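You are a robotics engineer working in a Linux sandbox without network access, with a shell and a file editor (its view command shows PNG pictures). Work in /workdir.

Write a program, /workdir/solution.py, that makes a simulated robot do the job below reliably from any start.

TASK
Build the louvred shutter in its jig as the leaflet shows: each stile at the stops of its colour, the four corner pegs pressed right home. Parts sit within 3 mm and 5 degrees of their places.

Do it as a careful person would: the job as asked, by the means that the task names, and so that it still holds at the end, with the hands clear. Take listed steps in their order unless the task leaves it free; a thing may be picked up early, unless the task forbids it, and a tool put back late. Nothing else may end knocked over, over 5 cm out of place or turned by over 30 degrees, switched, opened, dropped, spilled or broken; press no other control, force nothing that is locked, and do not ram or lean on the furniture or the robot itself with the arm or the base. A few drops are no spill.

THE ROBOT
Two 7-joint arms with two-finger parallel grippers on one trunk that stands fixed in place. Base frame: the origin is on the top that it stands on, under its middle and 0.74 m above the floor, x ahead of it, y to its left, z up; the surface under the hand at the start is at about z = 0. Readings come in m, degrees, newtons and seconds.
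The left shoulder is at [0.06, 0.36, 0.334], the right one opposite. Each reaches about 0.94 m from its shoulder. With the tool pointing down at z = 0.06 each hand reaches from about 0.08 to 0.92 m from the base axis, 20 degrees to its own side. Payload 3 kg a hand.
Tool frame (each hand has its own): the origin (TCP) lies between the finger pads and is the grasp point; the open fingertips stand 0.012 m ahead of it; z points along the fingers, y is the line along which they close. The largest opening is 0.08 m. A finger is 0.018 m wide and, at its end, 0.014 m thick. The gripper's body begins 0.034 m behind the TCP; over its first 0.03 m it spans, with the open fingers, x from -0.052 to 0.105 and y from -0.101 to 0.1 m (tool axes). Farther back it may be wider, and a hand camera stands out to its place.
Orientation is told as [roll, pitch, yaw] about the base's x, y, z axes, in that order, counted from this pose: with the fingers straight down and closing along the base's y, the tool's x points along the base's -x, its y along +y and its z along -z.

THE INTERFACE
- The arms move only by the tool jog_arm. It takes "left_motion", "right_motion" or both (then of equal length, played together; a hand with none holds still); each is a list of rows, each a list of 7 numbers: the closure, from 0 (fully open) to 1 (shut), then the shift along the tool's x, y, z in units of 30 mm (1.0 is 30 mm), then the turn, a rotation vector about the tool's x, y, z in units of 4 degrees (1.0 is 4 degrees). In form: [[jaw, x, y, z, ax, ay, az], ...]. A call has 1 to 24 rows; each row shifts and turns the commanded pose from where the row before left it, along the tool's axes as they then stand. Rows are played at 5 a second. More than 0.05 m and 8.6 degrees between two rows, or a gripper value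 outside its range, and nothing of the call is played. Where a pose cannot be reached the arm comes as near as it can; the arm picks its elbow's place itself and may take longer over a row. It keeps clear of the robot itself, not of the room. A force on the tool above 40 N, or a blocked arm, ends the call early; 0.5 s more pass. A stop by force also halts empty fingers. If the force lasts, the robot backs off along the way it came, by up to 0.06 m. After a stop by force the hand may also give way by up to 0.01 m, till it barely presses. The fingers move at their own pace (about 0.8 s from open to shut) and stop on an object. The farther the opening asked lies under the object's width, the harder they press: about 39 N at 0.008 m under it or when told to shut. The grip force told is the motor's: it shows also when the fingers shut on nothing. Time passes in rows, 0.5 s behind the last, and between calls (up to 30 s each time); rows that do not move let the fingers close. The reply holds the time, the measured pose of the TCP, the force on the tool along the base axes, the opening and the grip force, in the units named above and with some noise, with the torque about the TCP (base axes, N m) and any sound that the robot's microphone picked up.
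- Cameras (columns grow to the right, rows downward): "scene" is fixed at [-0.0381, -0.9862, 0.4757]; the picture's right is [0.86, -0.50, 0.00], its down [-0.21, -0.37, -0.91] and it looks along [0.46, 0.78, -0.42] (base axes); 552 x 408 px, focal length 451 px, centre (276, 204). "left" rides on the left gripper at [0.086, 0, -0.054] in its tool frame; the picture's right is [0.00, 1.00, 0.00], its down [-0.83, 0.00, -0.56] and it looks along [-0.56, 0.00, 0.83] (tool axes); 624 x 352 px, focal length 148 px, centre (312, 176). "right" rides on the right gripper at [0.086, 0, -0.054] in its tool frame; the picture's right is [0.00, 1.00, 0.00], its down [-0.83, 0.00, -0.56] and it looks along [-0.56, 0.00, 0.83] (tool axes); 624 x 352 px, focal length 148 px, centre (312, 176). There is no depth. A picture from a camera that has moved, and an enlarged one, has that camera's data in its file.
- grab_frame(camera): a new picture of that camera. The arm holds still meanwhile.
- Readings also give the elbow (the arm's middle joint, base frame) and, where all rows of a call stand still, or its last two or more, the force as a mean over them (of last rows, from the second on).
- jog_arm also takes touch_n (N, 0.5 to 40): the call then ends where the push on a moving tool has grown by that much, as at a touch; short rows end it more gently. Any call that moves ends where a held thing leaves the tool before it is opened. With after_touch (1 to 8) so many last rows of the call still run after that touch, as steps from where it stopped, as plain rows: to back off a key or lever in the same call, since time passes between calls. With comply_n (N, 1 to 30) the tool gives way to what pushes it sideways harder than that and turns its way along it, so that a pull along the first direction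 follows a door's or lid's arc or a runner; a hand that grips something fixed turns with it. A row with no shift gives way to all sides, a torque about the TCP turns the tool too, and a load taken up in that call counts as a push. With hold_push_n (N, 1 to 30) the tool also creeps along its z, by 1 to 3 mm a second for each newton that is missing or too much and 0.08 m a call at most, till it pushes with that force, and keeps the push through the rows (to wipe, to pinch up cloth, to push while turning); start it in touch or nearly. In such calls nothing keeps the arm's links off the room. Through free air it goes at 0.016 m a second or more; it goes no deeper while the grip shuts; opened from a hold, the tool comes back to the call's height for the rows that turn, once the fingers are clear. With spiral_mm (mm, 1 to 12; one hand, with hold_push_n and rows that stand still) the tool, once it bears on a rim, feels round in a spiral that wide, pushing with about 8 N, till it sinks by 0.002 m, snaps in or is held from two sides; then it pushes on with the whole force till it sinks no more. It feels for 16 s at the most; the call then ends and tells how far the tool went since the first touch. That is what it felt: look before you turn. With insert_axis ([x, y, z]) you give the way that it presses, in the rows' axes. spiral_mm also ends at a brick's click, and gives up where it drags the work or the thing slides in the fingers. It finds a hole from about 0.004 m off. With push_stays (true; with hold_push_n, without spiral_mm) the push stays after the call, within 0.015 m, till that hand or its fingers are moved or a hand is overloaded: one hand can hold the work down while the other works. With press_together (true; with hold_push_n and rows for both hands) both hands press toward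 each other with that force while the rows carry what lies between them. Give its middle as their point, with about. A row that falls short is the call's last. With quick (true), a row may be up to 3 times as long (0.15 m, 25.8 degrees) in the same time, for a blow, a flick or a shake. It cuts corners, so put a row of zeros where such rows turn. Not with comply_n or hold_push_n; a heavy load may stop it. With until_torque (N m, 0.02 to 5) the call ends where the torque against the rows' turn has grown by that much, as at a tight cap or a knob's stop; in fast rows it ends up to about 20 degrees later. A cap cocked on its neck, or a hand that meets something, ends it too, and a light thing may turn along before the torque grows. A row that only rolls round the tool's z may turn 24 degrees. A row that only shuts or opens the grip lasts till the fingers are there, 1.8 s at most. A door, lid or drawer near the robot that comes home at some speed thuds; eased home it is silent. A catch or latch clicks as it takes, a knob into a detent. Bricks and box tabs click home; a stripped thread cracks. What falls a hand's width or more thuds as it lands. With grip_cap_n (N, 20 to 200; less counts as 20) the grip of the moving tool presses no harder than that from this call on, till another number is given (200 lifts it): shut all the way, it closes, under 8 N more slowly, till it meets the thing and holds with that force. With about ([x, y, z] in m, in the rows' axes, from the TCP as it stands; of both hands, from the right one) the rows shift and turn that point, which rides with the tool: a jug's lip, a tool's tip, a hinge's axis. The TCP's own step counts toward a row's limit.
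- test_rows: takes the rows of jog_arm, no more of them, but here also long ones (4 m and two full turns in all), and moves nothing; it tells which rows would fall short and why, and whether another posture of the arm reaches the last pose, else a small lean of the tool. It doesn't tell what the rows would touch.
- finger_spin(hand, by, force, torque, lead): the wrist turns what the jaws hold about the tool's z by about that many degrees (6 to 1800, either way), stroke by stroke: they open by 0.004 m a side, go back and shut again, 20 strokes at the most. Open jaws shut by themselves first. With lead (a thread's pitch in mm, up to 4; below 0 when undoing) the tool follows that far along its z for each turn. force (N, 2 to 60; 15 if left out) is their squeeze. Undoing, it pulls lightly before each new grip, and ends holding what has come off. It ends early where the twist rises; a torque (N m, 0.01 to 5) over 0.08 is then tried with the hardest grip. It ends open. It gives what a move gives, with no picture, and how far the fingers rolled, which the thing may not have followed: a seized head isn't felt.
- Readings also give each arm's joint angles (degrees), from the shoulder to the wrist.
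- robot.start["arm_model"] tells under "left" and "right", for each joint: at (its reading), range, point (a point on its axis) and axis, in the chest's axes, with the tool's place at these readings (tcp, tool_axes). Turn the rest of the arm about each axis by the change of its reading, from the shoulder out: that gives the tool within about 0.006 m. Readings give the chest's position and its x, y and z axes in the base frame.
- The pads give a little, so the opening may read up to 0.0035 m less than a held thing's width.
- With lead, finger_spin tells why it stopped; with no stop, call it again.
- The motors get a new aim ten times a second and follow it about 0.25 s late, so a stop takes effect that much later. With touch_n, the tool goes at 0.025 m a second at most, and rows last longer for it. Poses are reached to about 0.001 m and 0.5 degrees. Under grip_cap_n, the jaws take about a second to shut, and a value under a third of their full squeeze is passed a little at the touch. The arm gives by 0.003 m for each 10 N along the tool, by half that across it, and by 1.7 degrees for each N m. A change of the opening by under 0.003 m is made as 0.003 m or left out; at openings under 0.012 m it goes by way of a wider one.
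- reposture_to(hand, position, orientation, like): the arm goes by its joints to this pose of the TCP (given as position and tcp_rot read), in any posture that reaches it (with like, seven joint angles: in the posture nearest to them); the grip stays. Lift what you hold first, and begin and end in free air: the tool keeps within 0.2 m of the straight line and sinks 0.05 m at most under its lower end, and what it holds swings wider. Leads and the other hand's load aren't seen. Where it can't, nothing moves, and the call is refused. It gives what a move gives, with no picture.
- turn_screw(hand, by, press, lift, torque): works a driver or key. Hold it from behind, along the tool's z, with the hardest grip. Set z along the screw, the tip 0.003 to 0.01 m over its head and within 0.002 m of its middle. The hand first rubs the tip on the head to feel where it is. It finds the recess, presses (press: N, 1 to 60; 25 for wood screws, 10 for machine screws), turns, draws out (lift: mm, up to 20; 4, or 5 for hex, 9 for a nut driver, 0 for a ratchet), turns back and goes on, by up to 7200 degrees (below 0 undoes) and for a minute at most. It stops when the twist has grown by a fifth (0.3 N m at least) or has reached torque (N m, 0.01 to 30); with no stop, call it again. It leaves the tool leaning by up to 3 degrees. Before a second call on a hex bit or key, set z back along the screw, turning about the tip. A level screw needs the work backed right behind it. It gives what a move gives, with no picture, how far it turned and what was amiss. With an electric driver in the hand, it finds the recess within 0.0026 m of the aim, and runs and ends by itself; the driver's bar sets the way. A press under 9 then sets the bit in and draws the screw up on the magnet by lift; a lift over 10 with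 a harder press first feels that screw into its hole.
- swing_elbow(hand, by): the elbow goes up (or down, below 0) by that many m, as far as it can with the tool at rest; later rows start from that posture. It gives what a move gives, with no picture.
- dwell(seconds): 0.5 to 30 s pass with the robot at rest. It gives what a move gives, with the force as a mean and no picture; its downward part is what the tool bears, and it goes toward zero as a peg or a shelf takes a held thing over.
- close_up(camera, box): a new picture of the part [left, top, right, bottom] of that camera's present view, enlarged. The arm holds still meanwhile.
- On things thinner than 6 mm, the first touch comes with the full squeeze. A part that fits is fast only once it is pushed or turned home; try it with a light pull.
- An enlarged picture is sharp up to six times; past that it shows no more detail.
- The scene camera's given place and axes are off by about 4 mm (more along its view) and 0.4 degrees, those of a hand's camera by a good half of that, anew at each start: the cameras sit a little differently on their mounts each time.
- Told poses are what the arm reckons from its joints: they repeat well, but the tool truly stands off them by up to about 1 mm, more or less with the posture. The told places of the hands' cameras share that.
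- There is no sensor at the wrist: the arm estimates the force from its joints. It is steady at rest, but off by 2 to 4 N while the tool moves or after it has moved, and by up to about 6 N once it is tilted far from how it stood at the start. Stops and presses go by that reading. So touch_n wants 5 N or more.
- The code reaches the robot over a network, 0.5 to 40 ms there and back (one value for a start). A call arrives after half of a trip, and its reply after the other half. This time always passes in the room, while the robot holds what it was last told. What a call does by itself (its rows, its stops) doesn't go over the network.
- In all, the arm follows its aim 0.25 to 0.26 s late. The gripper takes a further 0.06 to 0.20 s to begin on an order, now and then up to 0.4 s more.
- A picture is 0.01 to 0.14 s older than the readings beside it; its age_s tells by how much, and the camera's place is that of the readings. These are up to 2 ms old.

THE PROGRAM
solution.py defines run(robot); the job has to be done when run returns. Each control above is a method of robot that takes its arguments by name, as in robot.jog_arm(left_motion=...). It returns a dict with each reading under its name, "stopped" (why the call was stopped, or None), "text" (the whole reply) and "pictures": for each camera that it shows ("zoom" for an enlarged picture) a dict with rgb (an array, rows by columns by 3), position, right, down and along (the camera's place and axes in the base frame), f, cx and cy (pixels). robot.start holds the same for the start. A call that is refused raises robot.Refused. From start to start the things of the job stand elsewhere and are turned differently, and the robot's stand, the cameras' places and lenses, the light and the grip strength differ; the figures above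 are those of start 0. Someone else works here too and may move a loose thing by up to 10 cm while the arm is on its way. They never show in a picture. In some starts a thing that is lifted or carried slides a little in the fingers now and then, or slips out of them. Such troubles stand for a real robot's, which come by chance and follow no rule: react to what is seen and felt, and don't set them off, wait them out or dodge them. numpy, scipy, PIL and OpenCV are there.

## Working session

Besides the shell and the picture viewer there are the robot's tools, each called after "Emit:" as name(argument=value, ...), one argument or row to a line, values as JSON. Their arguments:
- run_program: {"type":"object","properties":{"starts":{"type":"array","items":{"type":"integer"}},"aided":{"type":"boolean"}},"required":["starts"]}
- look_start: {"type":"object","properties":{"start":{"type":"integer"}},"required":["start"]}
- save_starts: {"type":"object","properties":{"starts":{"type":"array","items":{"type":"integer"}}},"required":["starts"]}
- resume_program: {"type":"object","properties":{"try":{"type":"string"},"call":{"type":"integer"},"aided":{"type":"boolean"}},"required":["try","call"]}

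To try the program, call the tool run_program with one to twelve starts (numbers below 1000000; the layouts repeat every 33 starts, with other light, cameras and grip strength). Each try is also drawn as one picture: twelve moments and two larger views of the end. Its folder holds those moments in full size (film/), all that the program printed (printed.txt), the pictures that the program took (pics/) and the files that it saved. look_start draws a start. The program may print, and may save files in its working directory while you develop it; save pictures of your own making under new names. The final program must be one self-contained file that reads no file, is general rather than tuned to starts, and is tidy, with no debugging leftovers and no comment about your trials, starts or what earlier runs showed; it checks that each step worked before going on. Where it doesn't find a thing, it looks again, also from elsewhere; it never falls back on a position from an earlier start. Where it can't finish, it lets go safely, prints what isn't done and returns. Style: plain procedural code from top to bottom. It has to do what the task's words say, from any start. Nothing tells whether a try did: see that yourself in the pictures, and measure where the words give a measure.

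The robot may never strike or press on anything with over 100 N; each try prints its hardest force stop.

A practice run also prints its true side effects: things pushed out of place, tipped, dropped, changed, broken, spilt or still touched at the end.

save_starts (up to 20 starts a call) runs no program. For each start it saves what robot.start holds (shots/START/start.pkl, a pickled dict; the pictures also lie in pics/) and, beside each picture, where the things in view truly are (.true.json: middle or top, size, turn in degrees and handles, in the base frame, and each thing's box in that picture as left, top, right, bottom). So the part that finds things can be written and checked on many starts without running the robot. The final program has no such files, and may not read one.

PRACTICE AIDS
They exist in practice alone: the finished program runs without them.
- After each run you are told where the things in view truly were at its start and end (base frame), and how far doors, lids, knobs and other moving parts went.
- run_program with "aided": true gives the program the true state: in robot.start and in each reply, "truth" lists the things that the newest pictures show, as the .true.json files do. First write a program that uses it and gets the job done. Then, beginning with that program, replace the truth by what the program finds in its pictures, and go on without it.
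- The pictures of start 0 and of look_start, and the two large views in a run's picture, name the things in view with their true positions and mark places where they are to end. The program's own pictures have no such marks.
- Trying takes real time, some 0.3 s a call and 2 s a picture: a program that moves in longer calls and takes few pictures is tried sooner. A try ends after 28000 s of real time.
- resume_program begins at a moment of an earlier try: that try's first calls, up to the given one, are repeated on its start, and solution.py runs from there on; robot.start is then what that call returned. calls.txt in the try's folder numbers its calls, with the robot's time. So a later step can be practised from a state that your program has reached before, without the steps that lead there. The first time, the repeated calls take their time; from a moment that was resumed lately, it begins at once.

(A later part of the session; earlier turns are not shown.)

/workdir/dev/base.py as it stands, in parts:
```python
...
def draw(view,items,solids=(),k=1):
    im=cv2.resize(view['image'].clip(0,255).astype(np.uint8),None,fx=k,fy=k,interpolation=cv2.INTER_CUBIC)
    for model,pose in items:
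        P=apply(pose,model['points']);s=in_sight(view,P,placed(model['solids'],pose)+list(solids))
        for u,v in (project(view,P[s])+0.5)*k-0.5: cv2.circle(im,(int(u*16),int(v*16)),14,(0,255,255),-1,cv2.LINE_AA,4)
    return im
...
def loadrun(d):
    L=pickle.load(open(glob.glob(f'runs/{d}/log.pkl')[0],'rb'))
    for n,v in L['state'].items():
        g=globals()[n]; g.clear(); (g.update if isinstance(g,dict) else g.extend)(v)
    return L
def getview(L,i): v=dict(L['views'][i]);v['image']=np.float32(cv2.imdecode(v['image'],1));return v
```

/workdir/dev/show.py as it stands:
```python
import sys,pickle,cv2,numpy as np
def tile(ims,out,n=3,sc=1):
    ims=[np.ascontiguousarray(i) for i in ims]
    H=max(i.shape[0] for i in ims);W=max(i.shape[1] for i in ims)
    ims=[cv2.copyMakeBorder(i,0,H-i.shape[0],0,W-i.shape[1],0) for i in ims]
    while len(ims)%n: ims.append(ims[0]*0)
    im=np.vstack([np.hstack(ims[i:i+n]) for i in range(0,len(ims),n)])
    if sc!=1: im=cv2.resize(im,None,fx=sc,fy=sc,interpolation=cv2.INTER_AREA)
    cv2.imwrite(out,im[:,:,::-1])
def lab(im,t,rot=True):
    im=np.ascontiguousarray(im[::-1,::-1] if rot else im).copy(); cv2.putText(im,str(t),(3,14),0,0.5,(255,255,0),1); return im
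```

```bash
cd /workdir && sed -n 592,690p runs/035_start71/out.txt | cut -c1-220
```

```text
475 777s    fit#97 peg [475] [351.3 -484.6 4.4 0.0 -1.8 0.0] d (0.8 0.9 -0.0 0.0 -1.8 0.0) sup 0.88
476 779s    play r 7 [349.8 -484.6 76.2 0.0 0.0 0.0] err (-1.5 -0.2 0.0 -0.1 0.5 0.2) F [-0.5, 0.1, 1.7] o 19.8 {'touch_n': 12}  
479 782s    settled (0.6 0.4 0.1 -0.1 -0.2 -0.3)
480 785s    play r 9 [349.8 -484.6 55.2 0.0 0.0 0.0] err (0.6 0.5 0.6 -0.1 -0.2 -0.3) F [0.4, -1.1, 1.0] o 19.8 {'touch_n': 12}  
481 786s    play r 4 [349.8 -484.6 55.2 0.0 0.0 0.0] err (0.7 0.5 -0.7 -0.1 -0.2 -0.3) F [0.5, -0.5, 1.6] o 7.9   
482 789s    play r 10 [349.8 -484.6 101.0 0.0 0.0 0.0] err (0.3 0.3 -0.6 -0.1 -0.2 -0.3) F [-0.3, 0.1, 0.4] o 7.9   
482 789s   <pick True
482 789s   >place  right peg[349.4 -484.3 50.1 -0.0 0.0 0.0] [97.0 150.0 15.0 0.0 0.0 0.0] [0.0 0.0 0.0 0.0 0.0 90.0]
484 799s    play r 43 [430.5 181.0 125.9 -0.0 -0.0 89.8] err (3.5 0.3 -2.1 -0.1 -0.2 -0.6) F [0.9, -0.9, 0.2] o 7.9   q[ 40  35  17 102 -14  45 -25]
485 799s    fit#98 peg [485] [433.9 180.9 73.3 -0.1 -0.3 89.5] d (-0.2 0.6 -0.1 0.6 -0.0 0.0) sup 1.00
485 799s    fit#99 cover strip [485] [431.3 29.5 46.7 -0.1 -0.2 -89.9] d (0.6 -0.6 -0.3 -0.0 0.0 -0.0) sup 1.00
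486 800s    play r 6 [431.3 180.3 110.8 -0.0 0.5 89.8] err (4.1 0.2 -1.9 -0.1 -0.5 -0.1) F [-0.8, 0.2, 1.5] o 7.9   
490 805s    settled (0.4 -0.2 0.1 -0.1 -0.5 -0.1)
491 809s    play r 16 [431.3 180.2 75.8 -0.0 0.5 89.8] err (0.1 -0.2 0.2 -0.1 -0.5 -0.1) F [-0.2, 0.8, 1.5] o 7.9 {'touch_n': 8}  
492 810s    play r 4 [431.3 180.2 75.8 -0.0 0.5 89.8] err (0.1 -0.2 0.2 -0.1 -0.5 -0.1) F [-0.1, 0.7, 1.7] o 15.0   
493 813s    play r 9 [431.3 180.6 115.8 -0.0 0.5 89.8] err (-0.1 -0.8 0.0 -0.1 -0.5 -0.1) F [-0.2, -0.1, -1.6] o 15.0   
493 813s   <place True
493 813s   >press_peg  right [97.0 150.0 15.0 0.0 0.0 0.0]
493 813s    >unwind  right
493 813s    <unwind None [ 40.  36.  17. 102. -15.  44. -25.]
494 815s    play r 9 [430.4 180.2 126.6 0.0 0.0 55.6] err (-0.2 -0.7 0.2 -0.1 -0.2 0.0) F [-0.7, 0.0, -0.4] o 0.0   
495 817s    play r 6 [430.4 180.2 111.6 0.0 0.0 55.6] err (-0.3 -0.7 0.6 -0.1 -0.2 0.0) F [0.5, -0.3, 1.5] o 0.0   
496 818s    settled (0.5 0.0 -0.7 -0.1 -0.2 0.0)
497 821s    play r 19 [430.4 180.2 81.6 0.0 0.0 55.6] err (0.7 0.8 9.7 -0.1 -0.2 0.0) F [0.8, 0.9, 0.7] o 0.0 {'touch_n': 8} stopped in row 15 (right hand): TOUCH 
498 823s    play r 4 [431.1 181.1 88.3 -0.2 0.0 55.6] err (-0.1 -0.6 2.2 0.1 -0.1 -0.0) F [0.5, 0.5, 4.7] o 0.0   
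499 824s    play r 4 [431.1 181.1 85.3 -0.2 0.0 55.6] err (0.6 0.3 5.1 0.1 -0.2 -0.0) F [1.2, -0.1, 10.4] o 0.0   
500 825s    play r 4 [431.2 181.1 82.3 -0.2 0.0 55.6] err (0.8 0.7 7.2 0.2 -0.2 0.0) F [-0.7, -1.1, 14.5] o 0.0   
501 825s    TEXT heard: snap
501 827s    play r 4 [431.1 181.0 79.3 -0.2 0.0 55.6] err (0.7 -0.0 6.8 0.2 -0.3 -0.0) F [-0.1, -1.0, 13.5] o 0.0   
502 828s    play r 4 [431.1 180.9 76.3 -0.2 0.0 55.6] err (0.7 0.6 9.7 0.3 -0.3 -0.0) F [-1.5, -1.8, 19.4] o 0.0   
503 829s    play r 4 [431.0 180.8 73.3 -0.2 0.0 55.6] err (0.8 0.7 12.7 0.4 -0.4 -0.0) F [-3.5, -4.9, 25.6] o 0.0   
504 831s    play r 4 [430.7 180.5 71.5 -0.2 0.0 55.6] err (1.1 1.0 14.4 0.4 -0.4 -0.0) F [-4.4, -5.6, 27.5] o 0.0   
505 832s    play r 4 [430.4 180.1 70.3 -0.2 0.0 55.6] err (1.4 1.4 15.6 0.4 -0.4 -0.0) F [-3.7, -5.3, 30.9] o 0.0   
506 835s    play r 12 [430.4 180.2 126.6 0.0 0.0 55.6] err (-0.6 -1.6 0.0 0.3 0.1 0.0) F [0.1, -0.8, -0.3] o 0.0   
506 835s   <press_peg True
506 835s  <install True
506 835s  >install  14
506 835s   >choose_grip peg[308.5 -485.6 4.0 0.0 0.0 0.0] [-97.0 150.0 15.0 0.0 0.0 0.0]
506 835s   <choose_grip <right,[0.0 0.0 51.8 0.0 12.0 0.0],[0.0 0.0 0.0 0.0 0.0 90.0]>
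506 835s   >pick  right peg[308.5 -485.6 4.0 0.0 0.0 0.0] [0.0 0.0 51.8 0.0 12.0 0.0]
506 835s    >unwind  right
506 835s    <unwind None [ 45.  33.  12. 104.  -9.  44.   6.]
508 842s    play r 30 [308.5 -485.6 90.8 0.0 12.0 0.0] err (-1.2 -0.6 -3.4 0.1 -0.3 -0.1) F [-0.9, -0.5, 1.8] o 19.9   q[ -7  -6 -21 170 -17  27 -12]
509 842s    fit#100 peg [509] [309.2 -484.9 4.0 -0.0 -0.8 0.0] d (0.7 0.7 -0.0 -0.0 -0.8 -0.0) sup 1.00
510 844s    play r 7 [308.4 -484.9 76.8 0.0 12.0 0.0] err (-0.6 -1.0 -3.1 0.1 -0.3 -0.1) F [-3.5, -0.1, 2.3] o 19.9 {'touch_n': 12}  
513 848s    settled (-0.0 -0.3 -0.4 0.1 -0.3 -0.1)
514 850s    play r 9 [308.4 -484.9 55.8 0.0 12.0 0.0] err (-0.1 0.4 0.0 0.1 -0.3 -0.1) F [-1.8, 0.5, 0.7] o 19.9 {'touch_n': 12}  
515 852s    play r 4 [308.4 -484.9 55.8 0.0 12.0 0.0] err (-0.0 0.4 0.0 0.1 -0.3 0.4) F [-1.2, -0.4, 0.2] o 7.9   
516 854s    play r 10 [308.4 -484.9 101.8 0.0 12.0 0.0] err (0.1 -0.7 -0.3 0.1 -0.3 0.4) F [-0.8, 1.0, 1.4] o 7.9   
516 854s   <pick True
516 854s   >place  right peg[308.5 -485.6 49.7 0.0 0.0 0.0] [-97.0 150.0 15.0 0.0 0.0 0.0] [0.0 0.0 0.0 0.0 0.0 90.0]
518 865s    play r 46 [236.5 179.9 127.8 0.2 11.9 90.5] err (-1.0 0.1 0.6 0.3 0.0 0.1) F [0.9, -0.1, -0.2] o 7.9   q[ 53  27  21 114 -16  53  -7]
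519 865s    fit#101 peg [519] [235.1 180.3 76.8 0.3 -0.3 90.2] d (-0.3 0.2 0.3 0.2 0.2 -0.0) sup 1.00
519 865s    fit#102 cover strip [519] [237.6 29.7 47.2 -0.1 -0.2 -89.9] d (0.9 -0.1 -0.2 -0.0 0.0 -0.0) sup 1.00
520 867s    play r 6 [237.6 179.8 112.3 0.0 12.1 90.5] err (-0.7 0.0 0.8 0.1 -0.1 0.0) F [1.1, 0.7, 2.3] o 7.9   
524 871s    settled (0.8 -0.5 -0.5 -0.3 0.3 0.1)
525 875s    play r 16 [237.6 179.7 77.3 0.0 12.1 90.5] err (0.1 -0.5 -0.3 -0.3 0.3 0.1) F [0.2, 0.8, 1.4] o 7.9 {'touch_n': 8}  
526 876s    play r 4 [237.6 179.7 77.3 0.0 12.1 90.5] err (0.2 0.3 3.1 -0.1 0.5 0.2) F [-1.0, -1.8, 5.6] o 15.1  stopped in row 1 (right hand): the force on the tool passed its limit at 40 N (the reading 
527 878s    play r 4 [237.8 180.0 80.4 0.5 12.2 90.8] err (-0.5 -0.5 0.4 0.0 -0.1 -0.1) F [-0.8, 1.7, 3.7] o 15.1   
528 880s    play r 10 [238.0 188.5 119.5 0.5 12.2 90.8] err (-0.3 -1.6 -0.4 -0.2 -0.2 -0.2) F [0.4, -0.3, 0.0] o 15.0   
528 880s   <place True
528 880s   >press_peg  right [-97.0 150.0 15.0 0.0 0.0 0.0]
528 880s    >unwind  right
528 880s    <unwind None [ 54.  29.  21. 112. -16.  54.  -7.]
529 882s    play r 7 [236.4 179.8 126.9 0.0 0.0 71.9] err (-0.3 -1.7 -0.7 -0.2 -0.2 -0.1) F [-0.1, 1.4, 0.2] o 0.0   
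530 884s    play r 6 [236.4 179.8 111.9 0.0 0.0 71.9] err (-0.6 -0.9 -0.6 -0.2 -0.2 -0.1) F [-0.5, 0.4, 0.9] o 0.0   
531 885s    settled (0.1 -0.2 -0.5 -0.2 -0.2 -0.1)
532 888s    play r 19 [236.4 179.8 81.9 0.0 0.0 71.9] err (-0.1 -1.3 6.5 -0.3 -0.1 -0.1) F [-1.4, -3.8, 1.7] o 0.0 {'touch_n': 8} stopped in row 15 (right hand): TOUCH 
533 890s    play r 4 [236.3 178.3 85.4 -0.2 0.2 71.8] err (0.7 0.9 1.0 0.1 -0.0 -0.0) F [-2.1, -2.8, 4.7] o 0.0   
534 891s    play r 4 [236.2 178.1 82.4 -0.2 0.2 71.8] err (-0.2 0.3 1.5 0.0 0.0 0.0) F [-4.5, -3.8, 12.2] o 0.0   
535 894s    play r 10 [236.4 179.8 126.9 0.0 0.0 71.9] err (0.8 0.8 -0.8 0.3 0.1 -0.1) F [0.0, -0.4, -0.5] o 0.0   
535 894s   <press_peg False
535 894s   >press_peg  right [-97.0 150.0 15.0 0.0 0.0 0.0]
535 894s    >unwind  right
535 894s    <unwind None [ 52.  22.  20. 123. -12.  36.   8.]
537 897s    play r 6 [236.4 179.8 111.9 0.0 0.0 71.9] err (0.7 0.7 -0.7 0.3 0.1 -0.1) F [-0.1, 0.9, 1.5] o 0.0   
538 898s    settled (-0.1 0.1 0.5 0.3 0.1 -0.1)
539 902s    play r 19 [236.4 179.8 81.9 0.0 0.0 71.9] err (0.4 -0.3 4.0 0.2 0.2 -0.1) F [-0.2, -1.3, 2.7] o 0.0 {'touch_n': 8} stopped in row 17 (right hand): TOUCH 
540 903s    play r 4 [236.8 179.3 82.9 0.2 -0.1 71.8] err (-0.0 0.3 1.9 0.0 0.0 0.0) F [-1.4, -2.9, 6.3] o 0.0   
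541 904s    play r 4 [236.8 179.1 79.9 0.2 -0.1 71.8] err (-1.3 -0.3 3.0 -0.1 0.1 0.0) F [-0.9, -4.1, 6.0] o 0.0   
542 907s    play r 10 [236.4 179.8 126.9 0.0 0.0 71.9] err (-0.4 0.7 0.3 -0.0 -0.1 0.2) F [0.9, -0.9, 0.1] o 0.0   
542 907s   <press_peg False
542 907s   >press_peg  right [-97.0 150.0 15.0 0.0 0.0 0.0]
542 907s    >unwind  right
542 907s    <unwind None [ 52.  22.  20. 123. -13.  36.   9.]
544 910s    play r 6 [236.4 179.8 111.9 0.0 0.0 71.9] err (-0.6 0.6 0.4 -0.0 -0.1 0.2) F [-1.3, 0.7, 0.6] o 0.0   
545 911s    settled (-0.0 -0.1 -0.4 -0.0 -0.1 0.2)
546 915s    play r 19 [236.4 179.8 81.9 0.0 0.0 71.9] err (0.1 -0.0 3.3 -0.1 -0.1 0.2) F [-1.1, -1.0, 1.0] o 0.0 {'touch_n': 8} stopped in row 18 (right hand): TOUCH 
547 916s    play r 4 [236.5 179.7 82.2 -0.1 0.1 72.1] err (-0.1 -0.4 1.4 0.0 0.0 0.0) F [-3.2, -2.4, 2.6] o 0.0   
548 919s    play r 10 [236.4 179.8 126.9 0.0 0.0 71.9] err (-0.1 -0.3 -0.3 -0.0 -0.1 0.2) F [0.0, -0.1, -2.2] o 0.0   
548 919s   <press_peg False
548 919s   >search  peg[236.3 179.6 14.9 -0.2 0.1 0.1]
548 919s    >spot_fallen  left peg 0.2363 0.1796
548 919s     >unwind  right
548 919s     <unwind None [ 52.  22.  20. 123. -13.  36.   9.]
550 926s     play r 29 [420.0 -520.0 320.0 0.0 15.0 0.0] err (-0.6 -0.3 -1.5 -0.1 -0.2 0.1) F [-0.8, 0.6, 0.6] o 79.8   q[ -3 -18 -18 137 -11  75 -15]
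550 926s     >unwind  left
550 926s     <unwind None [  6. -19. -25. 137. -13.  76. -12.]
551 930s     play l 18 [216.6 180.4 260.3 0.0 20.0 0.0] err (-1.4 -0.5 2.1 -0.1 0.2 0.1) F [1.6, -0.5, -0.5] o 80.0   q[ 32 -45   8 167  18  75  30]
```

```bash
cd /workdir && sed -n 576,592p runs/035_start61/out.txt | cut -c1-220;  sed -n 637,700p runs/035_start61/out.txt | cut -c1-220
```

```text
453 723s   >place  left cover strip[372.7 552.9 49.2 0.0 0.0 29.1] [-97.0 0.0 47.0 0.0 0.0 -90.0] [0.0 0.0 0.0 0.0 0.0 0.0]
455 732s    play l 39 [238.5 30.4 112.6 0.0 -0.3 -89.9] err (-2.0 -0.0 0.6 0.1 0.1 -0.2) F [1.2, -0.5, -1.3] o 35.3   q[ 44  -1  18 161   2  20 -30]
457 732s    fit#108 cover strip [456, 457] [236.1 29.8 98.0 -0.1 0.1 -90.1] d (-0.4 -0.1 -0.6 0.0 -0.0 0.1) sup 0.97
458 734s    play l 8 [238.6 30.5 78.2 0.0 -0.3 -90.0] err (-2.1 -0.1 0.6 0.1 0.1 -0.1) F [0.5, 0.3, -0.2] o 35.3   
461 737s    settled (-0.2 0.1 -0.1 0.1 0.1 -0.0)
462 739s    play l 10 [238.6 30.5 61.2 0.0 -0.3 -90.0] err (-0.3 0.3 4.0 -0.2 0.1 -0.0) F [-0.8, -0.1, -1.0] o 35.3 {'touch_n': 8} stopped in row 7 (left hand): TOUCH 
463 741s    play l 6 [238.6 28.5 63.7 0.0 -0.3 -90.0] err (0.1 2.0 0.3 0.3 -0.2 0.1) F [0.8, 9.0, 3.1] o 35.3   
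465 744s    play l 6 [240.6 31.0 63.7 0.0 -0.3 -90.0] err (-1.3 -0.5 0.5 0.2 -0.2 -0.0) F [-4.4, 0.3, 0.9] o 35.3   
469 749s    play l 4 [238.6 31.0 61.2 0.0 -0.3 -90.0] err (-0.1 -0.3 0.9 0.8 -0.2 0.1) F [-0.1, -1.0, 0.2] o 42.5   
470 751s    play l 10 [238.6 31.2 101.2 0.0 -0.3 -90.0] err (-0.1 -1.2 0.4 0.3 -0.5 0.2) F [0.1, -0.3, -1.1] o 42.5   
470 751s   <place True
470 751s   >sits  left cover strip[238.5 29.8 47.0 0.0 -0.0 -89.9] [-97.0 0.0 47.0 0.0 0.0 -90.0]
471 755s    play l 17 [277.5 30.9 159.8 0.0 34.0 0.0] err (-0.6 -1.6 0.6 0.2 -0.2 0.1) F [0.1, -0.2, 1.0] o 80.0   q[ 40   4   7 141  27  62  29]
473 755s    fit#109 cover strip [472, 473] [238.7 29.5 46.9 0.0 0.0 -89.9] d (0.5 -0.4 -0.1 0.0 0.0 0.0) sup 1.00
473 755s   <sits True
473 755s  <install True
473 755s  >install  13
506 819s  >install  14
506 819s   >choose_grip peg[309.6 -484.8 4.0 -0.0 -0.0 0.0] [-97.0 150.0 15.0 0.0 0.0 0.0]
506 819s   <choose_grip <right,[0.0 0.0 51.8 0.0 12.0 0.0],[0.0 0.0 0.0 0.0 0.0 90.0]>
506 819s   >pick  right peg[309.6 -484.8 4.0 -0.0 -0.0 0.0] [0.0 0.0 51.8 0.0 12.0 0.0]
506 819s    >unwind  right
506 819s    <unwind None [ 52.  33.   4. 103.  -3.  44.   1.]
508 826s    play r 30 [309.6 -484.8 90.8 -0.0 12.0 0.0] err (2.7 -1.3 1.2 -0.2 -0.0 0.2) F [0.2, -0.6, -2.1] o 20.1   q[  1  -7 -29 169 -19  28 -10]
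509 826s    fit#113 peg [509] [309.6 -485.0 4.0 0.1 -1.3 -0.0] d (0.0 -0.2 -0.0 0.1 -1.3 0.0) sup 1.00
510 828s    play r 7 [308.4 -485.1 76.8 -0.0 12.0 -0.0] err (2.5 -1.1 0.8 -0.2 -0.0 0.2) F [1.0, -1.1, -0.8] o 20.1 {'touch_n': 12}  
513 831s    settled (0.7 -0.2 -0.2 0.2 0.3 -0.2)
514 834s    play r 9 [308.4 -485.1 55.8 -0.0 12.0 -0.0] err (0.2 -0.3 0.2 0.2 0.3 -0.2) F [-0.1, -2.4, -0.4] o 20.1 {'touch_n': 12}  
515 835s    play r 4 [308.4 -485.1 55.8 -0.0 12.0 -0.0] err (0.1 -0.4 0.2 0.5 -0.1 -0.2) F [0.8, -0.4, -0.9] o 8.1   
516 838s    play r 10 [308.4 -485.1 101.8 -0.0 12.0 -0.0] err (0.3 -0.2 -0.1 0.1 0.2 -0.1) F [1.1, -0.5, 0.3] o 8.1   
516 838s   <pick True
516 838s   >place  right peg[308.3 -485.5 49.7 -0.4 0.3 0.1] [-97.0 150.0 15.0 0.0 0.0 0.0] [0.0 0.0 0.0 0.0 0.0 90.0]
518 848s    play r 46 [238.4 179.9 128.0 0.5 11.9 89.9] err (1.8 -0.7 4.4 0.7 0.0 -0.3) F [0.7, -1.5, -2.8] o 8.1   q[ 61  25  12 114 -10  52 -11]
519 848s    fit#114 peg [519] [239.9 180.0 79.7 0.3 -1.0 89.7] d (-0.1 0.3 -0.7 0.3 0.3 0.0) sup 1.00
519 848s    fit#115 cover strip [519] [238.3 29.4 46.8 0.0 -0.0 -90.0] d (0.0 -0.4 -0.2 -0.0 0.0 0.0) sup 1.00
520 850s    play r 6 [238.3 179.5 113.5 0.2 12.2 89.8] err (1.7 -0.3 4.8 0.3 0.4 -0.3) F [0.9, -0.5, -0.8] o 8.1   
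520 850s    settled (1.7 -0.3 4.8 0.3 0.4 -0.3)
521 854s    play r 16 [238.3 179.5 78.5 0.2 12.2 89.8] err (1.4 -0.1 3.6 0.3 0.4 -0.3) F [1.2, -1.9, 0.5] o 8.1 {'touch_n': 8}  
522 856s    play r 4 [238.3 179.5 78.5 0.2 12.2 89.8] err (1.2 -0.1 3.9 0.6 0.0 -0.2) F [-1.3, -0.9, 3.3] o 14.9   
523 858s    play r 9 [238.4 187.9 117.6 0.2 12.2 89.8] err (1.7 -0.7 3.8 0.6 0.0 -0.3) F [-3.1, -1.2, -1.1] o 14.9   
523 858s   <place True
523 858s   >press_peg  right [-97.0 150.0 15.0 0.0 0.0 0.0]
523 858s    >unwind  right
523 858s    <unwind None [ 61.  28.  12. 112. -11.  52. -10.]
524 860s    play r 7 [238.2 179.8 126.9 0.0 0.0 71.7] err (1.6 -0.8 4.3 0.5 0.3 -0.1) F [0.1, -1.5, -2.4] o 0.0   
525 862s    play r 6 [238.2 179.8 111.9 0.0 0.0 71.7] err (1.4 -0.6 3.8 0.5 0.3 -0.0) F [-0.9, -1.6, -1.5] o 0.0   
526 863s    settled (0.3 -0.4 0.2 0.1 -0.0 -0.0)
527 866s    play r 19 [238.2 179.8 81.9 0.0 0.0 71.7] err (0.5 0.6 14.8 0.1 -0.0 -0.0) F [1.3, 0.3, -1.5] o 0.0 {'touch_n': 8} stopped in row 11 (right hand): TOUCH 
528 867s    play r 4 [238.6 180.5 93.7 0.0 -0.1 71.7] err (0.5 -0.7 1.7 0.1 -0.0 -0.0) F [-1.0, 1.0, 2.0] o 0.0   
529 868s    play r 4 [238.4 180.6 90.7 0.0 -0.1 71.7] err (0.2 -0.2 1.5 0.1 -0.1 -0.0) F [0.6, 0.7, 2.5] o 0.0   
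530 870s    play r 4 [238.3 180.8 87.7 0.0 -0.1 71.7] err (-0.1 -0.8 1.9 0.1 -0.1 -0.0) F [-0.1, 1.3, 1.7] o 0.0   
531 871s    play r 4 [238.1 180.9 84.7 0.0 -0.1 71.7] err (0.2 -0.2 1.4 0.1 -0.0 -0.0) F [-0.9, 1.7, 1.9] o 0.0   
532 872s    play r 4 [237.9 181.1 81.7 0.0 -0.1 71.7] err (0.7 -0.4 2.4 0.1 -0.0 -0.0) F [-0.9, -0.1, 3.8] o 0.0   
533 874s    play r 4 [237.7 181.2 78.7 0.0 -0.1 71.7] err (0.7 -0.1 4.5 0.2 -0.1 -0.0) F [1.5, 0.3, 4.3] o 0.0   
534 876s    play r 11 [238.2 179.8 126.9 0.0 0.0 71.7] err (-0.0 -1.3 0.9 0.1 -0.0 -0.0) F [-0.5, -1.6, -3.4] o 0.0   
534 876s   <press_peg False
534 876s   >press_peg  right [-97.0 150.0 15.0 0.0 0.0 0.0]
534 876s    >unwind  right
534 876s    <unwind None [ 60.  21.  11. 124.  -7.  35.   5.]
536 879s    play r 6 [238.2 179.8 111.9 0.0 0.0 71.7] err (-0.1 -1.2 0.5 0.1 -0.0 -0.0) F [0.5, -3.2, 0.0] o 0.0   
537 880s    settled (0.2 -0.0 0.6 0.1 -0.0 -0.0)
538 884s    play r 19 [238.2 179.8 81.9 0.0 0.0 71.7] err (-0.2 0.4 1.6 0.3 -0.1 -0.0) F [0.0, -1.8, 6.6] o 0.0 {'touch_n': 8}  
539 887s    play r 10 [238.2 179.8 126.9 0.0 0.0 71.7] err (-0.1 -0.2 0.2 0.1 -0.0 -0.0) F [0.4, 1.3, -2.5] o 0.0   
539 887s   <press_peg False
539 887s   >press_peg  right [-97.0 150.0 15.0 0.0 0.0 0.0]
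539 887s    >unwind  right
539 887s    <unwind None [ 60.  21.  11. 124.  -7.  36.   5.]
541 890s    play r 6 [238.2 179.8 111.9 0.0 0.0 71.7] err (-0.0 -0.2 -0.3 0.1 -0.0 -0.0) F [-0.1, -1.9, 0.2] o 0.0   
541 890s    settled (-0.0 -0.2 -0.3 0.1 -0.0 -0.0)
542 894s    play r 19 [238.2 179.8 81.9 0.0 0.0 71.7] err (0.5 -0.0 1.5 0.3 -0.1 -0.0) F [0.4, -0.2, 1.5] o 0.0 {'touch_n': 8}  
543 897s    play r 10 [238.2 179.8 126.9 0.0 0.0 71.7] err (0.3 0.1 0.2 0.1 -0.0 -0.0) F [0.2, -3.4, -1.1] o 0.0   
543 897s   <press_peg False
543 897s   >search  peg[238.3 179.8 14.9 -0.0 -0.0 0.0]
543 897s    >spot_fallen  left peg 0.2383 0.1798
543 897s     >unwind  right
543 897s     <unwind None [ 60.  22.  12. 124.  -8.  36.   5.]
545 904s     play r 29 [420.0 -520.0 320.0 0.0 15.0 0.0] err (-1.3 0.3 2.8 -0.2 -0.3 0.3) F [-0.7, -0.7, -3.7] o 80.0   q[ 10 -21 -29 137 -14  76 -11]
545 904s     >unwind  left
545 904s     <unwind None [  8. -21. -27. 137. -14.  76. -11.]
546 908s     play l 18 [217.9 180.9 260.1 0.0 20.0 0.0] err (-2.5 -0.9 0.7 0.3 -0.4 0.2) F [-0.4, 1.2, -0.2] o 80.0   q[ 34 -45   6 167  16  74  31]
548 911s     play l 13 [288.5 269.1 238.1 -0.0 50.0 60.0] err (-3.3 -1.2 1.8 0.4 -0.1 0.0) F [-0.4, -0.7, -1.4] o 80.0   
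```

```bash
cd /workdir && grep -n '^526 ' runs/035_start71/out.txt | cut -c1-900; cat dev/sf.py; sed -n 690,712p runs/035_start71/out.txt | cut -c1-200; sed -n 700,716p runs/035_start61/out.txt | cut -c1-200; ls runs/035_start71/pics | tail -5; ls runs/035_start71/film
```

```text
649:526 876s    play r 4 [237.6 179.7 77.3 0.0 12.1 90.5] err (0.2 0.3 3.1 -0.1 0.5 0.2) F [-1.0, -1.8, 5.6] o 15.1  stopped in row 1 (right hand): the force on the tool passed its limit at 40 N (the reading 
# sf.py RUN f12 v30 ... : draw fits / views
exec(open('dev/base.py').read())
L=loadrun(sys.argv[1]);ims=[]
for a in sys.argv[2:]:
    if a[0]=='v': ims.append(lab(draw(getview(L,int(a[1:])),[]),a));continue
    ids,name,guess,spread,reaches,solids,T=L['fits'][int(a[1:])]
    for i in ids:
        v=getview(L,i);m=MODELS[name]
        if 'outline' in m: m=m['outline'](apply(inverse(T),camera(v)[:3,3]))
        ims.append(lab(draw(v,[(m,T)],solids),f'{a} v{i}'))
tile(ims,'v/a.png',min(3,len(ims)) if len(ims)!=4 else 2,1 if len(ims)<=4 else 0.8)
551 930s     play l 18 [216.6 180.4 260.3 0.0 20.0 0.0] err (-1.4 -0.5 2.1 -0.1 0.2 0.1) F [1.6, -0.5, -0.5] o 80.0   q[ 32 -45   8 167  18  75  30]
553 933s     play l 13 [287.2 269.3 238.0 -0.0 50.0 60.0] err (-0.6 -0.8 1.0 0.2 0.5 -0.1) F [1.8, 1.4, -0.6] o 80.0   
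556 943s     play l 44 [274.3 112.3 248.4 0.0 6.0 120.0] err (-1.3 -1.1 1.0 0.1 0.4 -0.0) F [0.9, 0.3, -0.8] o 80.0   q[  78  -42  -34  167  -28   48 -170]
557 943s     fit#103 BEST of 24 [552, 554, 557] <peg[239.3 188.1 67.7 7.4 15.0 89.2],0.5092>
557 943s     >unwind  left
559 954s      play l 36 [400.0 360.0 200.0 0.0 15.0 0.0] err (-1.1 -1.2 0.6 0.0 0.3 -0.3) F [0.9, -1.6, -1.5] o 80.0   q[ 16 -16 -16 155  -5  56   4]
560 955s     <unwind None [  0. -15.  -0. 154.   0.  56.  -0.]
561 958s     play l 14 [279.7 134.0 203.8 0.0 50.0 -60.0] err (0.8 -0.9 -1.3 0.2 -0.1 0.3) F [1.3, -2.3, -1.6] o 80.0   
563 962s     play l 13 [251.7 196.3 225.2 0.0 20.0 0.0] err (0.4 -0.5 -1.8 0.2 -0.3 0.3) F [1.5, -0.6, -1.0] o 80.0   
565 965s     play l 13 [278.6 258.1 203.8 -0.0 50.0 60.0] err (0.5 -0.4 -1.0 0.1 -0.3 0.4) F [2.7, 1.3, 0.8] o 80.0   
566 965s     fit#104 BEST of 12 [562, 564, 566, 552] <peg[238.7 186.7 63.0 11.8 11.8 111.6],0.3818>
566 965s    <spot_fallen None
566 965s    >survey  <<left,0.2363,0.1796>,<left,0.3163,0.0796>,<left,0.3200,0.4000>,<left,0.4600,0.4200>,<right,0.3000,-0.3800>,<right,0.5500,-0.3800>>
567 969s     play l 13 [315.1 180.5 307.9 0.0 34.0 0.0] err (0.2 -0.7 -1.4 0.1 -0.5 0.1) F [0.7, 0.7, 1.0] o 80.0   
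569 972s     play l 8 [395.1 80.5 307.9 0.0 34.0 0.0] err (1.2 -0.4 -0.8 0.1 -0.5 0.2) F [2.0, -0.5, -0.3] o 80.0   
571 975s     play l 14 [398.8 400.9 307.9 0.0 34.0 0.0] err (-0.4 -0.3 -0.4 0.1 -0.5 0.2) F [1.4, -1.3, -0.1] o 80.0   
573 977s     play l 7 [506.4 420.9 310.3 0.0 28.0 0.0] err (-0.8 0.6 0.0 0.2 -0.1 0.2) F [0.7, -0.3, -0.6] o 80.0   
574 977s     >unwind  left
574 977s     <unwind None [ -2.   2.  -5. 117.  -3.  89.  -5.]
575 979s     play l 8 [420.0 520.0 320.0 0.0 15.0 0.0] err (-1.0 -0.3 0.2 0.3 -0.1 0.0) F [2.1, -0.9, -1.1] o 80.0   
576 982s     play r 9 [379.1 -379.2 306.5 0.0 34.0 0.0] err (-0.1 -0.3 -1.1 -0.1 0.0 0.1) F [-0.6, 0.0, 0.0] o 79.8   
578 984s     play r 9 [564.5 -379.2 308.0 0.0 22.0 0.0] err (0.0 -0.7 -1.9 0.1 -0.1 0.2) F [-2.7, -0.9, 1.3] o 79.8   
580 987s     play r 12 [499.1 -99.2 306.5 0.0 34.0 0.0] err (-0.3 -0.0 -0.8 0.2 -0.2 -0.1) F [-1.3, -0.3, 0.5] o 79.8   
548 911s     play l 13 [288.5 269.1 238.1 -0.0 50.0 60.0] err (-3.3 -1.2 1.8 0.4 -0.1 0.0) F [-0.4, -0.7, -1.4] o 80.0   
551 921s     play l 44 [276.2 111.8 248.0 0.0 6.0 120.0] err (-2.2 -1.0 1.1 0.4 0.0 0.0) F [0.1, 1.0, -0.4] o 80.0   q[  79  -42  -35  166  -30   49 -169]
552 921s     fit#116 BEST of 24 [547, 549, 552] <peg[240.8 167.0 68.5 13.1 31.7 -55.7],0.5854>
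552 921s     >unwind  left
554 931s      play l 36 [400.0 360.0 200.0 0.0 15.0 0.0] err (-2.4 0.0 2.6 0.3 -0.2 0.3) F [-0.7, 0.0, 0.8] o 80.0   q[ 18 -17 -19 155  -6  56   6]
555 932s     <unwind None [  0. -16.  -0. 155.  -0.  55.   1.]
556 936s     play l 17 [244.8 79.2 200.8 0.0 50.0 -90.0] err (-1.0 0.8 2.0 -0.4 0.0 -0.1) F [-0.1, -0.5, 0.6] o 80.0   q[ 35   5  33 136 -19  88 -13]
558 940s     play l 13 [251.3 147.3 222.0 0.0 20.0 -30.0] err (0.0 0.6 2.2 -0.5 0.2 -0.3) F [0.0, 0.1, 0.7] o 80.0   
560 943s     play l 13 [305.0 187.0 200.8 -0.0 50.0 30.0] err (-0.4 0.4 1.3 -0.4 0.4 -0.1) F [1.0, -0.3, 1.1] o 80.0   
561 943s     fit#117 BEST of 12 [557, 559, 561, 547] <peg[240.7 167.3 67.8 23.2 24.4 -33.0],0.4912>
561 943s    <spot_fallen None
561 943s   <search None
561 943s   >choose_grip peg[240.7 167.3 67.8 23.2 24.4 -33.0] [-97.0 150.0 15.0 0.0 0.0 0.0]
561 943s   <choose_grip <left,[0.0 0.0 52.2 0.0 18.0 -30.0],[0.0 0.0 0.0 0.0 0.0 -30.0]>
561 943s   >pick  left peg[240.7 167.3 67.8 23.2 24.4 -33.0] [0.0 0.0 52.2 0.0 18.0 -30.0]
561 943s    >unwind  left
561 943s    <unwind None [  9.  -8.   6. 152.  34.  79.  24.]
796_zoom.png
798_zoom.json
798_zoom.png
801_zoom.json
801_zoom.png
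00_0s.png
01_46s.png
02_89s.png
03_142s.png
04_203s.png
05_322s.png
06_447s.png
07_647s.png
08_758s.png
09_939s.png
10_1104s.png
11_1323s.png
```

```bash
cd /workdir && python3 - <<'E'
import re
s=open('src/40_motion.py').read()
print(s)
E
cat src/00_head.py
```

```text
# ---------------------------------------------------------------- moving and looking

def note(reply):
    NOW.update({name: value for name, value in reply.items() if name != "pictures"})
    return reply


def tool_pose(hand):
    return shift(*NOW[hand + "_position"]) @ turn("xyz", NOW[hand + "_tcp_rot"]) @ DOWN


def pointing(place, yaw=0.0, pitch=0.0):
    return shift(*place) @ turn("z", yaw) @ turn("y", pitch) @ DOWN


def eased(count):
    """Shares of a way that starts and ends gently, with no step over 1 / count."""
    if count <= 1:
        return [1.0]
    steps = np.r_[0.3, 0.7, np.ones(max(0, int(np.ceil(count)) - 2)), 0.7, 0.3]
    return np.cumsum(steps) / steps.sum()


def straight(start, end, step):
    distance, angle = apart(start, end)
    change = difference(start, end)
    return [nudged(start, change * share) for share in eased(max(distance / step, angle / min(7.0, 600 * step)))]


def play(robot, hand, poses, **options):
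    """Take the tool through these poses, one to a row. Gives why it was stopped, or None."""
    for first in range(0, len(poses), 24):
        rows = []
        for pose in poses[first:first + 24]:
            step = inverse(AIM[hand]) @ pose
            spin = Rotation.from_matrix(step[:3, :3]).as_rotvec(degrees=True)
            rows.append(np.r_[1 - JAWS[hand] / WIDE, step[:3, 3] / 0.03, spin / 4].tolist())
            AIM[hand] = pose
        try:
            stopped = note(robot.jog_arm(**{hand + "_motion": rows}, **options))["stopped"]
        except robot.Refused:
            stopped = "refused"
        distance, angle = apart(AIM[hand], tool_pose(hand))
        if stopped or distance > 0.005 + 0.0006 * np.linalg.norm(NOW[hand + "_force"]) or angle > 3:
            AIM[hand] = tool_pose(hand)
            return stopped or FELL_SHORT
    return None


def move(robot, hand, goal, step=0.03, **options):
    return play(robot, hand, straight(AIM[hand], goal, step) + [goal] * 2, **options)


def settle(robot, hand, goal, tries=4):
    """Trim away what the arm falls short of the goal in free air."""
    move(robot, hand, goal, 0.01)
    for _ in range(tries):
        distance, angle = apart(tool_pose(hand), goal)
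        if distance < 0.00045 and angle < 0.3 or distance > 0.005:
            break
        AIM[hand] = nudged(goal, 0.8 * difference(goal, tool_pose(hand)))
        move(robot, hand, goal)
    return apart(tool_pose(hand), goal)[0] < 0.002


def set_jaws(robot, hand, opening):
    """Open or shut the fingers; a stop by force halts them, so they are told again."""
    JAWS[hand] = opening
    for _ in range(3):
        if not play(robot, hand, [AIM[hand]] * 4):
            break


def holds(hand):
    return not JAWS[hand] and -0.004 < NOW[hand + "_opening"] - SPAN.get(hand, WIDE) < 0.002


def picture(robot, hand, points=None, most=6.0):
    """A picture from this hand, enlarged so that it just holds the given points of the base frame."""
    box = [0, 0, 624, 352]
    if points is not None:
        local = apply(inverse(tool_pose(hand) @ LENS[hand]["mount"] @ MOUNT[hand]), np.atleast_2d(points))
        spots = pixels(LENS[hand], local).clip(0, (624, 352))
        low, high = spots.min(0) - 3, spots.max(0) + 3
        half = np.array([312, 176]) * np.clip(((high - low) / (624, 352)).max(), 1 / most, 1)
        middle = ((low + high) / 2).clip(half, (624, 352) - half)
        box = np.round(np.r_[middle - half, middle + half]).astype(int).tolist()
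    shot = note(robot.close_up(camera=hand, box=box))["pictures"]["zoom"]
    return as_view(hand, shot)


def as_view(hand, shot):
    told = shift(*shot["position"])
    told[:3, :3] = Rotation.from_matrix(np.c_[shot["right"], shot["down"], shot["along"]]).as_matrix()
    return dict(hand=hand, told=told, f=shot["f"], centre=np.array([shot["cx"], shot["cy"]]) - 0.5,
                image=cv2.GaussianBlur(np.float32(shot["rgb"] * GAIN.get(hand, 1)), (0, 0), 0.7),
                tool=tool_pose(hand), opening=NOW[hand + "_opening"])


def wake(robot):
    note(robot.start)
    for hand in ("left", "right"):
        view = as_view(hand, robot.grab_frame(camera=hand)["pictures"][hand])
        LENS[hand] = dict(f=view["f"], centre=view["centre"], mount=inverse(view["tool"]) @ view["told"])
        white = np.median(view["image"][315:345, 200:420], axis=(0, 1))
        GAIN[hand] = white.mean() / white
        AIM[hand], JAWS[hand], MOUNT[hand] = tool_pose(hand), WIDE, np.eye(4)



"""Build the louvred shutter in its jig: two stiles, two rails, seven slats, two cover strips and four pegs.

The hands' cameras find the jig and the parts by colour and measure them by fitting models of their edges.
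Each part is picked up, measured in the fingers, fed in by feel and then checked in its seat.
A part that has been moved or has slipped out is looked for and fetched anew, from hand to hand if it lies on its side.

Poses are 4 x 4 matrices; lengths are in m, angles in degrees and forces in N.
"""
import contextlib
import itertools

import cv2
import numpy as np
from scipy import ndimage
from scipy.spatial.transform import Rotation

# The robot
SIDE = {"left": 1, "right": -1}
OTHER = {"left": "right", "right": "left"}
DOWN = np.diag([-1.0, 1.0, -1.0, 1.0])              # the tool's axes when it points straight down
WIDE = 0.08                                         # the largest opening
FELL_SHORT = "the arm fell short"
EDGE_STEP, EDGE_NOISE = 5.0, 1.5                    # the faintest edge in grey levels; its scatter in pixels

# The bench and the kit
BENCH_DEPTH = 0.77
PLATE, STOPS, HOLDERS = 0.012, 0.059, 0.025         # heights of the jig's floor, its stops and the parts' holders
GROOVE_SLANT, GROOVE_LENGTH = 35.0, 0.0328
GROOVE_MOUTHS = 0.0041 + 0.032 * np.arange(-3, 4)   # along a stile
UPRIGHT = np.eye(4)

# Feeding parts in
SLAT_TILT = 21.0                                    # the most that the hand can lean between the rails
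DIP_TILT, INSET, PLAY = 3.0, 0.0025, 0.0005         # a stile or rail dips in this far from its stop, and ends this near

# How far (x, y, z, roll, pitch, yaw) a thing that stands on the bench may be from where its colour shows it
ON_TOP = (0.02, 0.02, 0.001, 0.1, 0.1, 5)

# Places (hand, x, y) from which the whole bench can be looked over
STATIONS = [("left", 0.32, 0.4), ("left", 0.46, 0.42), ("right", 0.3, -0.38), ("right", 0.55, -0.38),
            ("right", 0.42, -0.1), ("left", 0.3, 0.55), ("right", 0.36, -0.53), ("right", 0.64, -0.45),
            ("left", 0.6, 0.48), ("left", 0.36, 0.25), ("right", 0.3, -0.25), ("left", 0.22, 0.05)]

# What is known so far; the dictionaries other than NOW have one entry for each hand
NOW = {}                                            # the newest readings
AIM, JAWS, SPAN = {}, {}, {}                        # the commanded pose and opening; the width of the part to hold
LENS, MOUNT, GAIN = {}, {}, {}                      # the camera as told, its error on its mount, its white balance
SHOULDER, JIG = {}, {}                              # the shoulder's place; the jig's pose as this hand sees it
PARTS = []                                          # the parts that have been found, see new_part
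FIXED, RACKS = [], []                               # solids: what stands fast, and the holders of slats and pegs
HOMES = []                                          # where the parts lay when they were found
BLOCKED = []                                        # grips that have failed for the present seat
```

```bash
cd /workdir && grep -n '^526' runs/035_start71/calls.txt | cut -c1-900; python3 - <<'E'
exec(open('dev/base.py').read())
ims=[]
L=loadrun('035_start71')
for i in (519,552,554,562,564,566): ims.append(lab(draw(getview(L,i),[]),f'71 v{i}'))
L=loadrun('035_start61')
for i in (519,547,549,557,559,561): ims.append(lab(draw(getview(L,i),[]),f'61 v{i}'))
tile(ims,'v/a.png',3,0.9)
E
```

```text
526:526 876.2 s jog_arm
```

View /workdir/v/a.png

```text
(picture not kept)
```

```bash
cd /workdir && cat dev/mkres.sh; cat dev/e1.py; grep -n "FEEDS" -A4 src/20_models.py src_v6/20_models.py | cut -c1-170; grep -n "def entry" -A12 src/50_planning.py src_v6/50_planning.py| cut -c1-170; grep -n '0\.051\|0\.056\|0\.055\|0\.054' src/*.py src_v6/*.py | cut -c1-190; cat dev/hooks.py
```

```text
# mkres.sh RUN CALL exp.py [more.py] : solution.py = src + hooks + state of RUN (parts as at CALL) + experiment (defines _run)
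cd /workdir; python3 - "$1" "$2" > dev/_state.py <<'P'
import pickle,base64,sys
L=pickle.load(open(f'runs/{sys.argv[1]}/log.pkl','rb'));S=L['state']
S['PARTS']=L['views'][max(i for i in L['views'] if i<=int(sys.argv[2]))]['parts']
print('_STATE=%r'%base64.b64encode(pickle.dumps(S)))
P
shift; shift; sh dev/build.sh dev/res.py dev/_state.py $@
def _run(robot):
    _restore(robot, _STATE)
    search(robot, dict(new_part('red stile', shift(0.310,0.141,0.08)), fallen=True))
    _go_on(robot, 1, 3)
src/20_models.py:163:FEEDS = {"blue stile": (0.051, -0.001, 0.0015),
src/20_models.py-164-         "red stile": (0.051, -0.001, 0.0015),
src/20_models.py-165-         "rail": (0.041, -0.001, 0.0015),
src/20_models.py-166-         "cover strip": (0.016, -0.001, 0.0015),
src/20_models.py-167-         "slat": (0.014, 0.0, 0.002),
--
src_v6/20_models.py:162:FEEDS = {"blue stile": (0.051, -0.001, 0.0015),
src_v6/20_models.py-163-         "red stile": (0.051, -0.001, 0.0015),
src_v6/20_models.py-164-         "rail": (0.041, -0.001, 0.0015),
src_v6/20_models.py-165-         "cover strip": (0.016, -0.001, 0.0015),
src_v6/20_models.py-166-         "slat": (0.014, 0.0, 0.002),
src/50_planning.py:318:def entry(kind, seat):
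src/50_planning.py-319-    """Where a part is let go: a slat steeply in the mouths of its grooves, a peg just over its tight hole."""
src/50_planning.py-320-    if kind == "slat":
src/50_planning.py-321-        return seat @ shift(z=GROOVE_LENGTH - 0.0055) @ turn("x", SLAT_TILT - GROOVE_SLANT) @ shift(z=-0.003)
src/50_planning.py-322-    return seat @ shift(z=0.011) if kind == "peg" else seat
src/50_planning.py-323-
src/50_planning.py-324-
--
src_v6/50_planning.py:318:def entry(kind, seat):
src_v6/50_planning.py-319-    """Where a part is let go: a slat steeply in the mouths of its grooves, anything else in its seat."""
src_v6/50_planning.py-320-    if kind != "slat":
src_v6/50_planning.py-321-        return seat
src_v6/50_planning.py-322-    return seat @ shift(z=GROOVE_LENGTH - 0.0055) @ turn("x", SLAT_TILT - GROOVE_SLANT) @ shift(z=-0.003)
src_v6/50_planning.py-323-
src_v6/50_planning.py-324-
src/20_models.py:107:                turns=[turn("z", a) for a in range(0, 360, 30)], outline=peg_model, hinge=0.051,
src/20_models.py:152:         "peg": (0.051, (0.0,))}
src/20_models.py:163:FEEDS = {"blue stile": (0.051, -0.001, 0.0015),
src/20_models.py:164:         "red stile": (0.051, -0.001, 0.0015),
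src/70_job.py:186:        heel = shift(end * length / 2, 0, 0.056 - run_in)
src_v6/20_models.py:162:FEEDS = {"blue stile": (0.051, -0.001, 0.0015),
src_v6/20_models.py:163:         "red stile": (0.051, -0.001, 0.0015),
src_v6/70_job.py:184:        heel = shift(end * length / 2, 0, 0.056 - run_in)


# ======== dev hooks
import pickle, time, os, sys, traceback, warnings; warnings.simplefilter("ignore")
np.set_printoptions(precision=1, suppress=True, linewidth=200)
_F = open('out.txt', 'w'); _N = [0]; _D = [0]; _VIEWS = {}; _FITS = []
def _six(T): return '[' + ' '.join('%.1f' % v for v in np.r_[T[:3, 3] * 1000, Rotation.from_matrix(T[:3, :3]).as_euler('xyz', degrees=True)]) + ']'
def _d(A, B): return '(' + ' '.join('%.1f' % v for v in difference(A, B) * np.r_[[1000] * 3, [57.3] * 3]) + ')'
def _P(*a): print('%d %.0fs' % (_N[0], NOW.get('time_s', 0)), ' ' * _D[0], *a, file=_F, flush=True)
def _s(a):
    if isinstance(a, np.ndarray) and a.shape == (4, 4): return _six(a @ DOWN if a[2, 2] < -0.3 else a)
    if isinstance(a, dict): return a['kind'] + _six(a['pose']) if 'kind' in a else 'v%s' % a.get('id')
    if isinstance(a, (tuple, list)): return '<' + ','.join(_s(x) for x in a[:6]) + '>'
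    if isinstance(a, float): return '%.4f' % a
    return '' if isinstance(a, _R) else str(a)[:110]
class _R:
    def __init__(s, r): s._r = r; s.start = r.start; s.Refused = r.Refused
    def __getattr__(s, n):
        def f(**k):
            _N[0] += 1; r = getattr(s._r, n)(**k)
            for l in r['text'].split('\n'):
                if not l.startswith(('left', 'right', 'chest', 'time_s', 'taken', 'stopped in', 'truth', 'hardest press', 'stops so far')) and 'times; it has' not in l: _P('TEXT', l[:200])
            return r
        return f
def _wrap(name):
    f = globals()[name]
    def g(*a, **k):
        if name == 'choose_grip' and not any(a[0] is p for p in PARTS): return f(*a, **k)
        _P('>' + name, *[_s(x) for x in a]); _D[0] += 1
        try: r = f(*a, **k)
        finally: _D[0] -= 1
        _P('<' + name, _s(r), *([np.round(NOW[a[1] + '_joint angles'])] if name == 'unwind' else [])); return r
    globals()[name] = g
for _n in 'pick place unwind sits put_down choose_grip survey find_jig find_leaflet calibrate recover install inspect search press_peg spot_fallen dip_in touch_off slide comb fish_out'.split():
    if _n in globals(): _wrap(_n)
_play = play
def play(robot, hand, poses, **o):
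    r = _play(robot, hand, poses, **o)
    if len(poses) > 3 or r or sys._getframe(1).f_code.co_name == 'touch_off': _P('play', hand[0], len(poses), _six(poses[-1] @ DOWN), 'err', _d(poses[-1], tool_pose(hand)), 'F', NOW[hand + '_force'], 'o %.1f' % (NOW[hand + '_opening'] * 1000), o or '', (r or '').replace('the force on the tool changed by as much as was asked','TOUCH').split(';')[0][:90], 'q%s' % np.round(NOW[hand + '_joint angles']).astype(int) if len(poses) > 14 and not o else '')
    return r
_settle = settle
def settle(robot, hand, goal, *a):
    r = _settle(robot, hand, goal, *a); _P('settled', _d(goal, tool_pose(hand))); return r
_travel = travel
def travel(robot, hand, goal, *a, **k):
    r = _travel(robot, hand, goal, *a, **k)
    if r: _P('TRAVELFAIL', r, _s(goal))
    return r
_picture = picture
def picture(robot, hand, *a, **k):
    v = _picture(robot, hand, *a, **k); v['id'] = _N[0]
    _VIEWS[v['id']] = dict(v, image=cv2.imencode('.jpg', v['image'].clip(0, 255).astype(np.uint8), [1, 95])[1], parts=[dict(p) for p in PARTS], truth=NOW.get('truth')); return v
_fit = fit; _Q = [0]; _best_fit = best_fit
def best_fit(views, kind, guesses, reaches, *a):
    _Q[0] = 1; r = _best_fit(views, kind, guesses, reaches, *a); _Q[0] = 0
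    _P('fit#%d' % len(_FITS), 'BEST of', len(guesses), [v['id'] for v in views], _s(r))
    if r[0]: _FITS.append(([v['id'] for v in views], kind, None, None, reaches, [np.float32(s) for s in surroundings()], r[0]['pose']))
    return r
def fit(views, model, guess, spread, reaches, solids=(), **k):
    r = _fit(views, model, guess, spread, reaches, solids, **k)
    if _Q[0]: return r
    name = [n for n in MODELS if MODELS[n] is model][0]
    _P('fit#%d' % len(_FITS), name, [v['id'] for v in views], _six(r[0]), 'd', _d(guess, r[0]), 'sup %.2f' % r[1])
    _FITS.append(([v['id'] for v in views], name, guess, spread, reaches, [np.float32(s) for s in solids], r[0])); return r
_sfs = sight_from_side
def sight_from_side(robot, hand, part):
    p = part['pose'] @ middle_of('slat'); n = _N[0]; _Q[0] = 1; _sfs(robot, hand, part); _Q[0] = 0
    _P('SIDE', 'v%d' % _N[0] if _N[0] in _VIEWS and _N[0] > n else 'none', _six(inverse(p) @ part['pose'] @ middle_of('slat')))
_run = run
def run(robot):
    t = time.process_time()
    try: _run(_R(robot))
    except Exception: _P(traceback.format_exc()); raise
    finally:
        for h in JIG: _P('JIG', h, _six(JIG[h]), _six(MOUNT[h]))
        _P('END cpu %.0f' % (time.process_time() - t))
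        pickle.dump(dict(views=_VIEWS, fits=_FITS, state={n: globals()[n] for n in 'LENS MOUNT GAIN SHOULDER JIG PARTS FIXED RACKS HOMES'.split()}), open('log.pkl', 'wb'))
```

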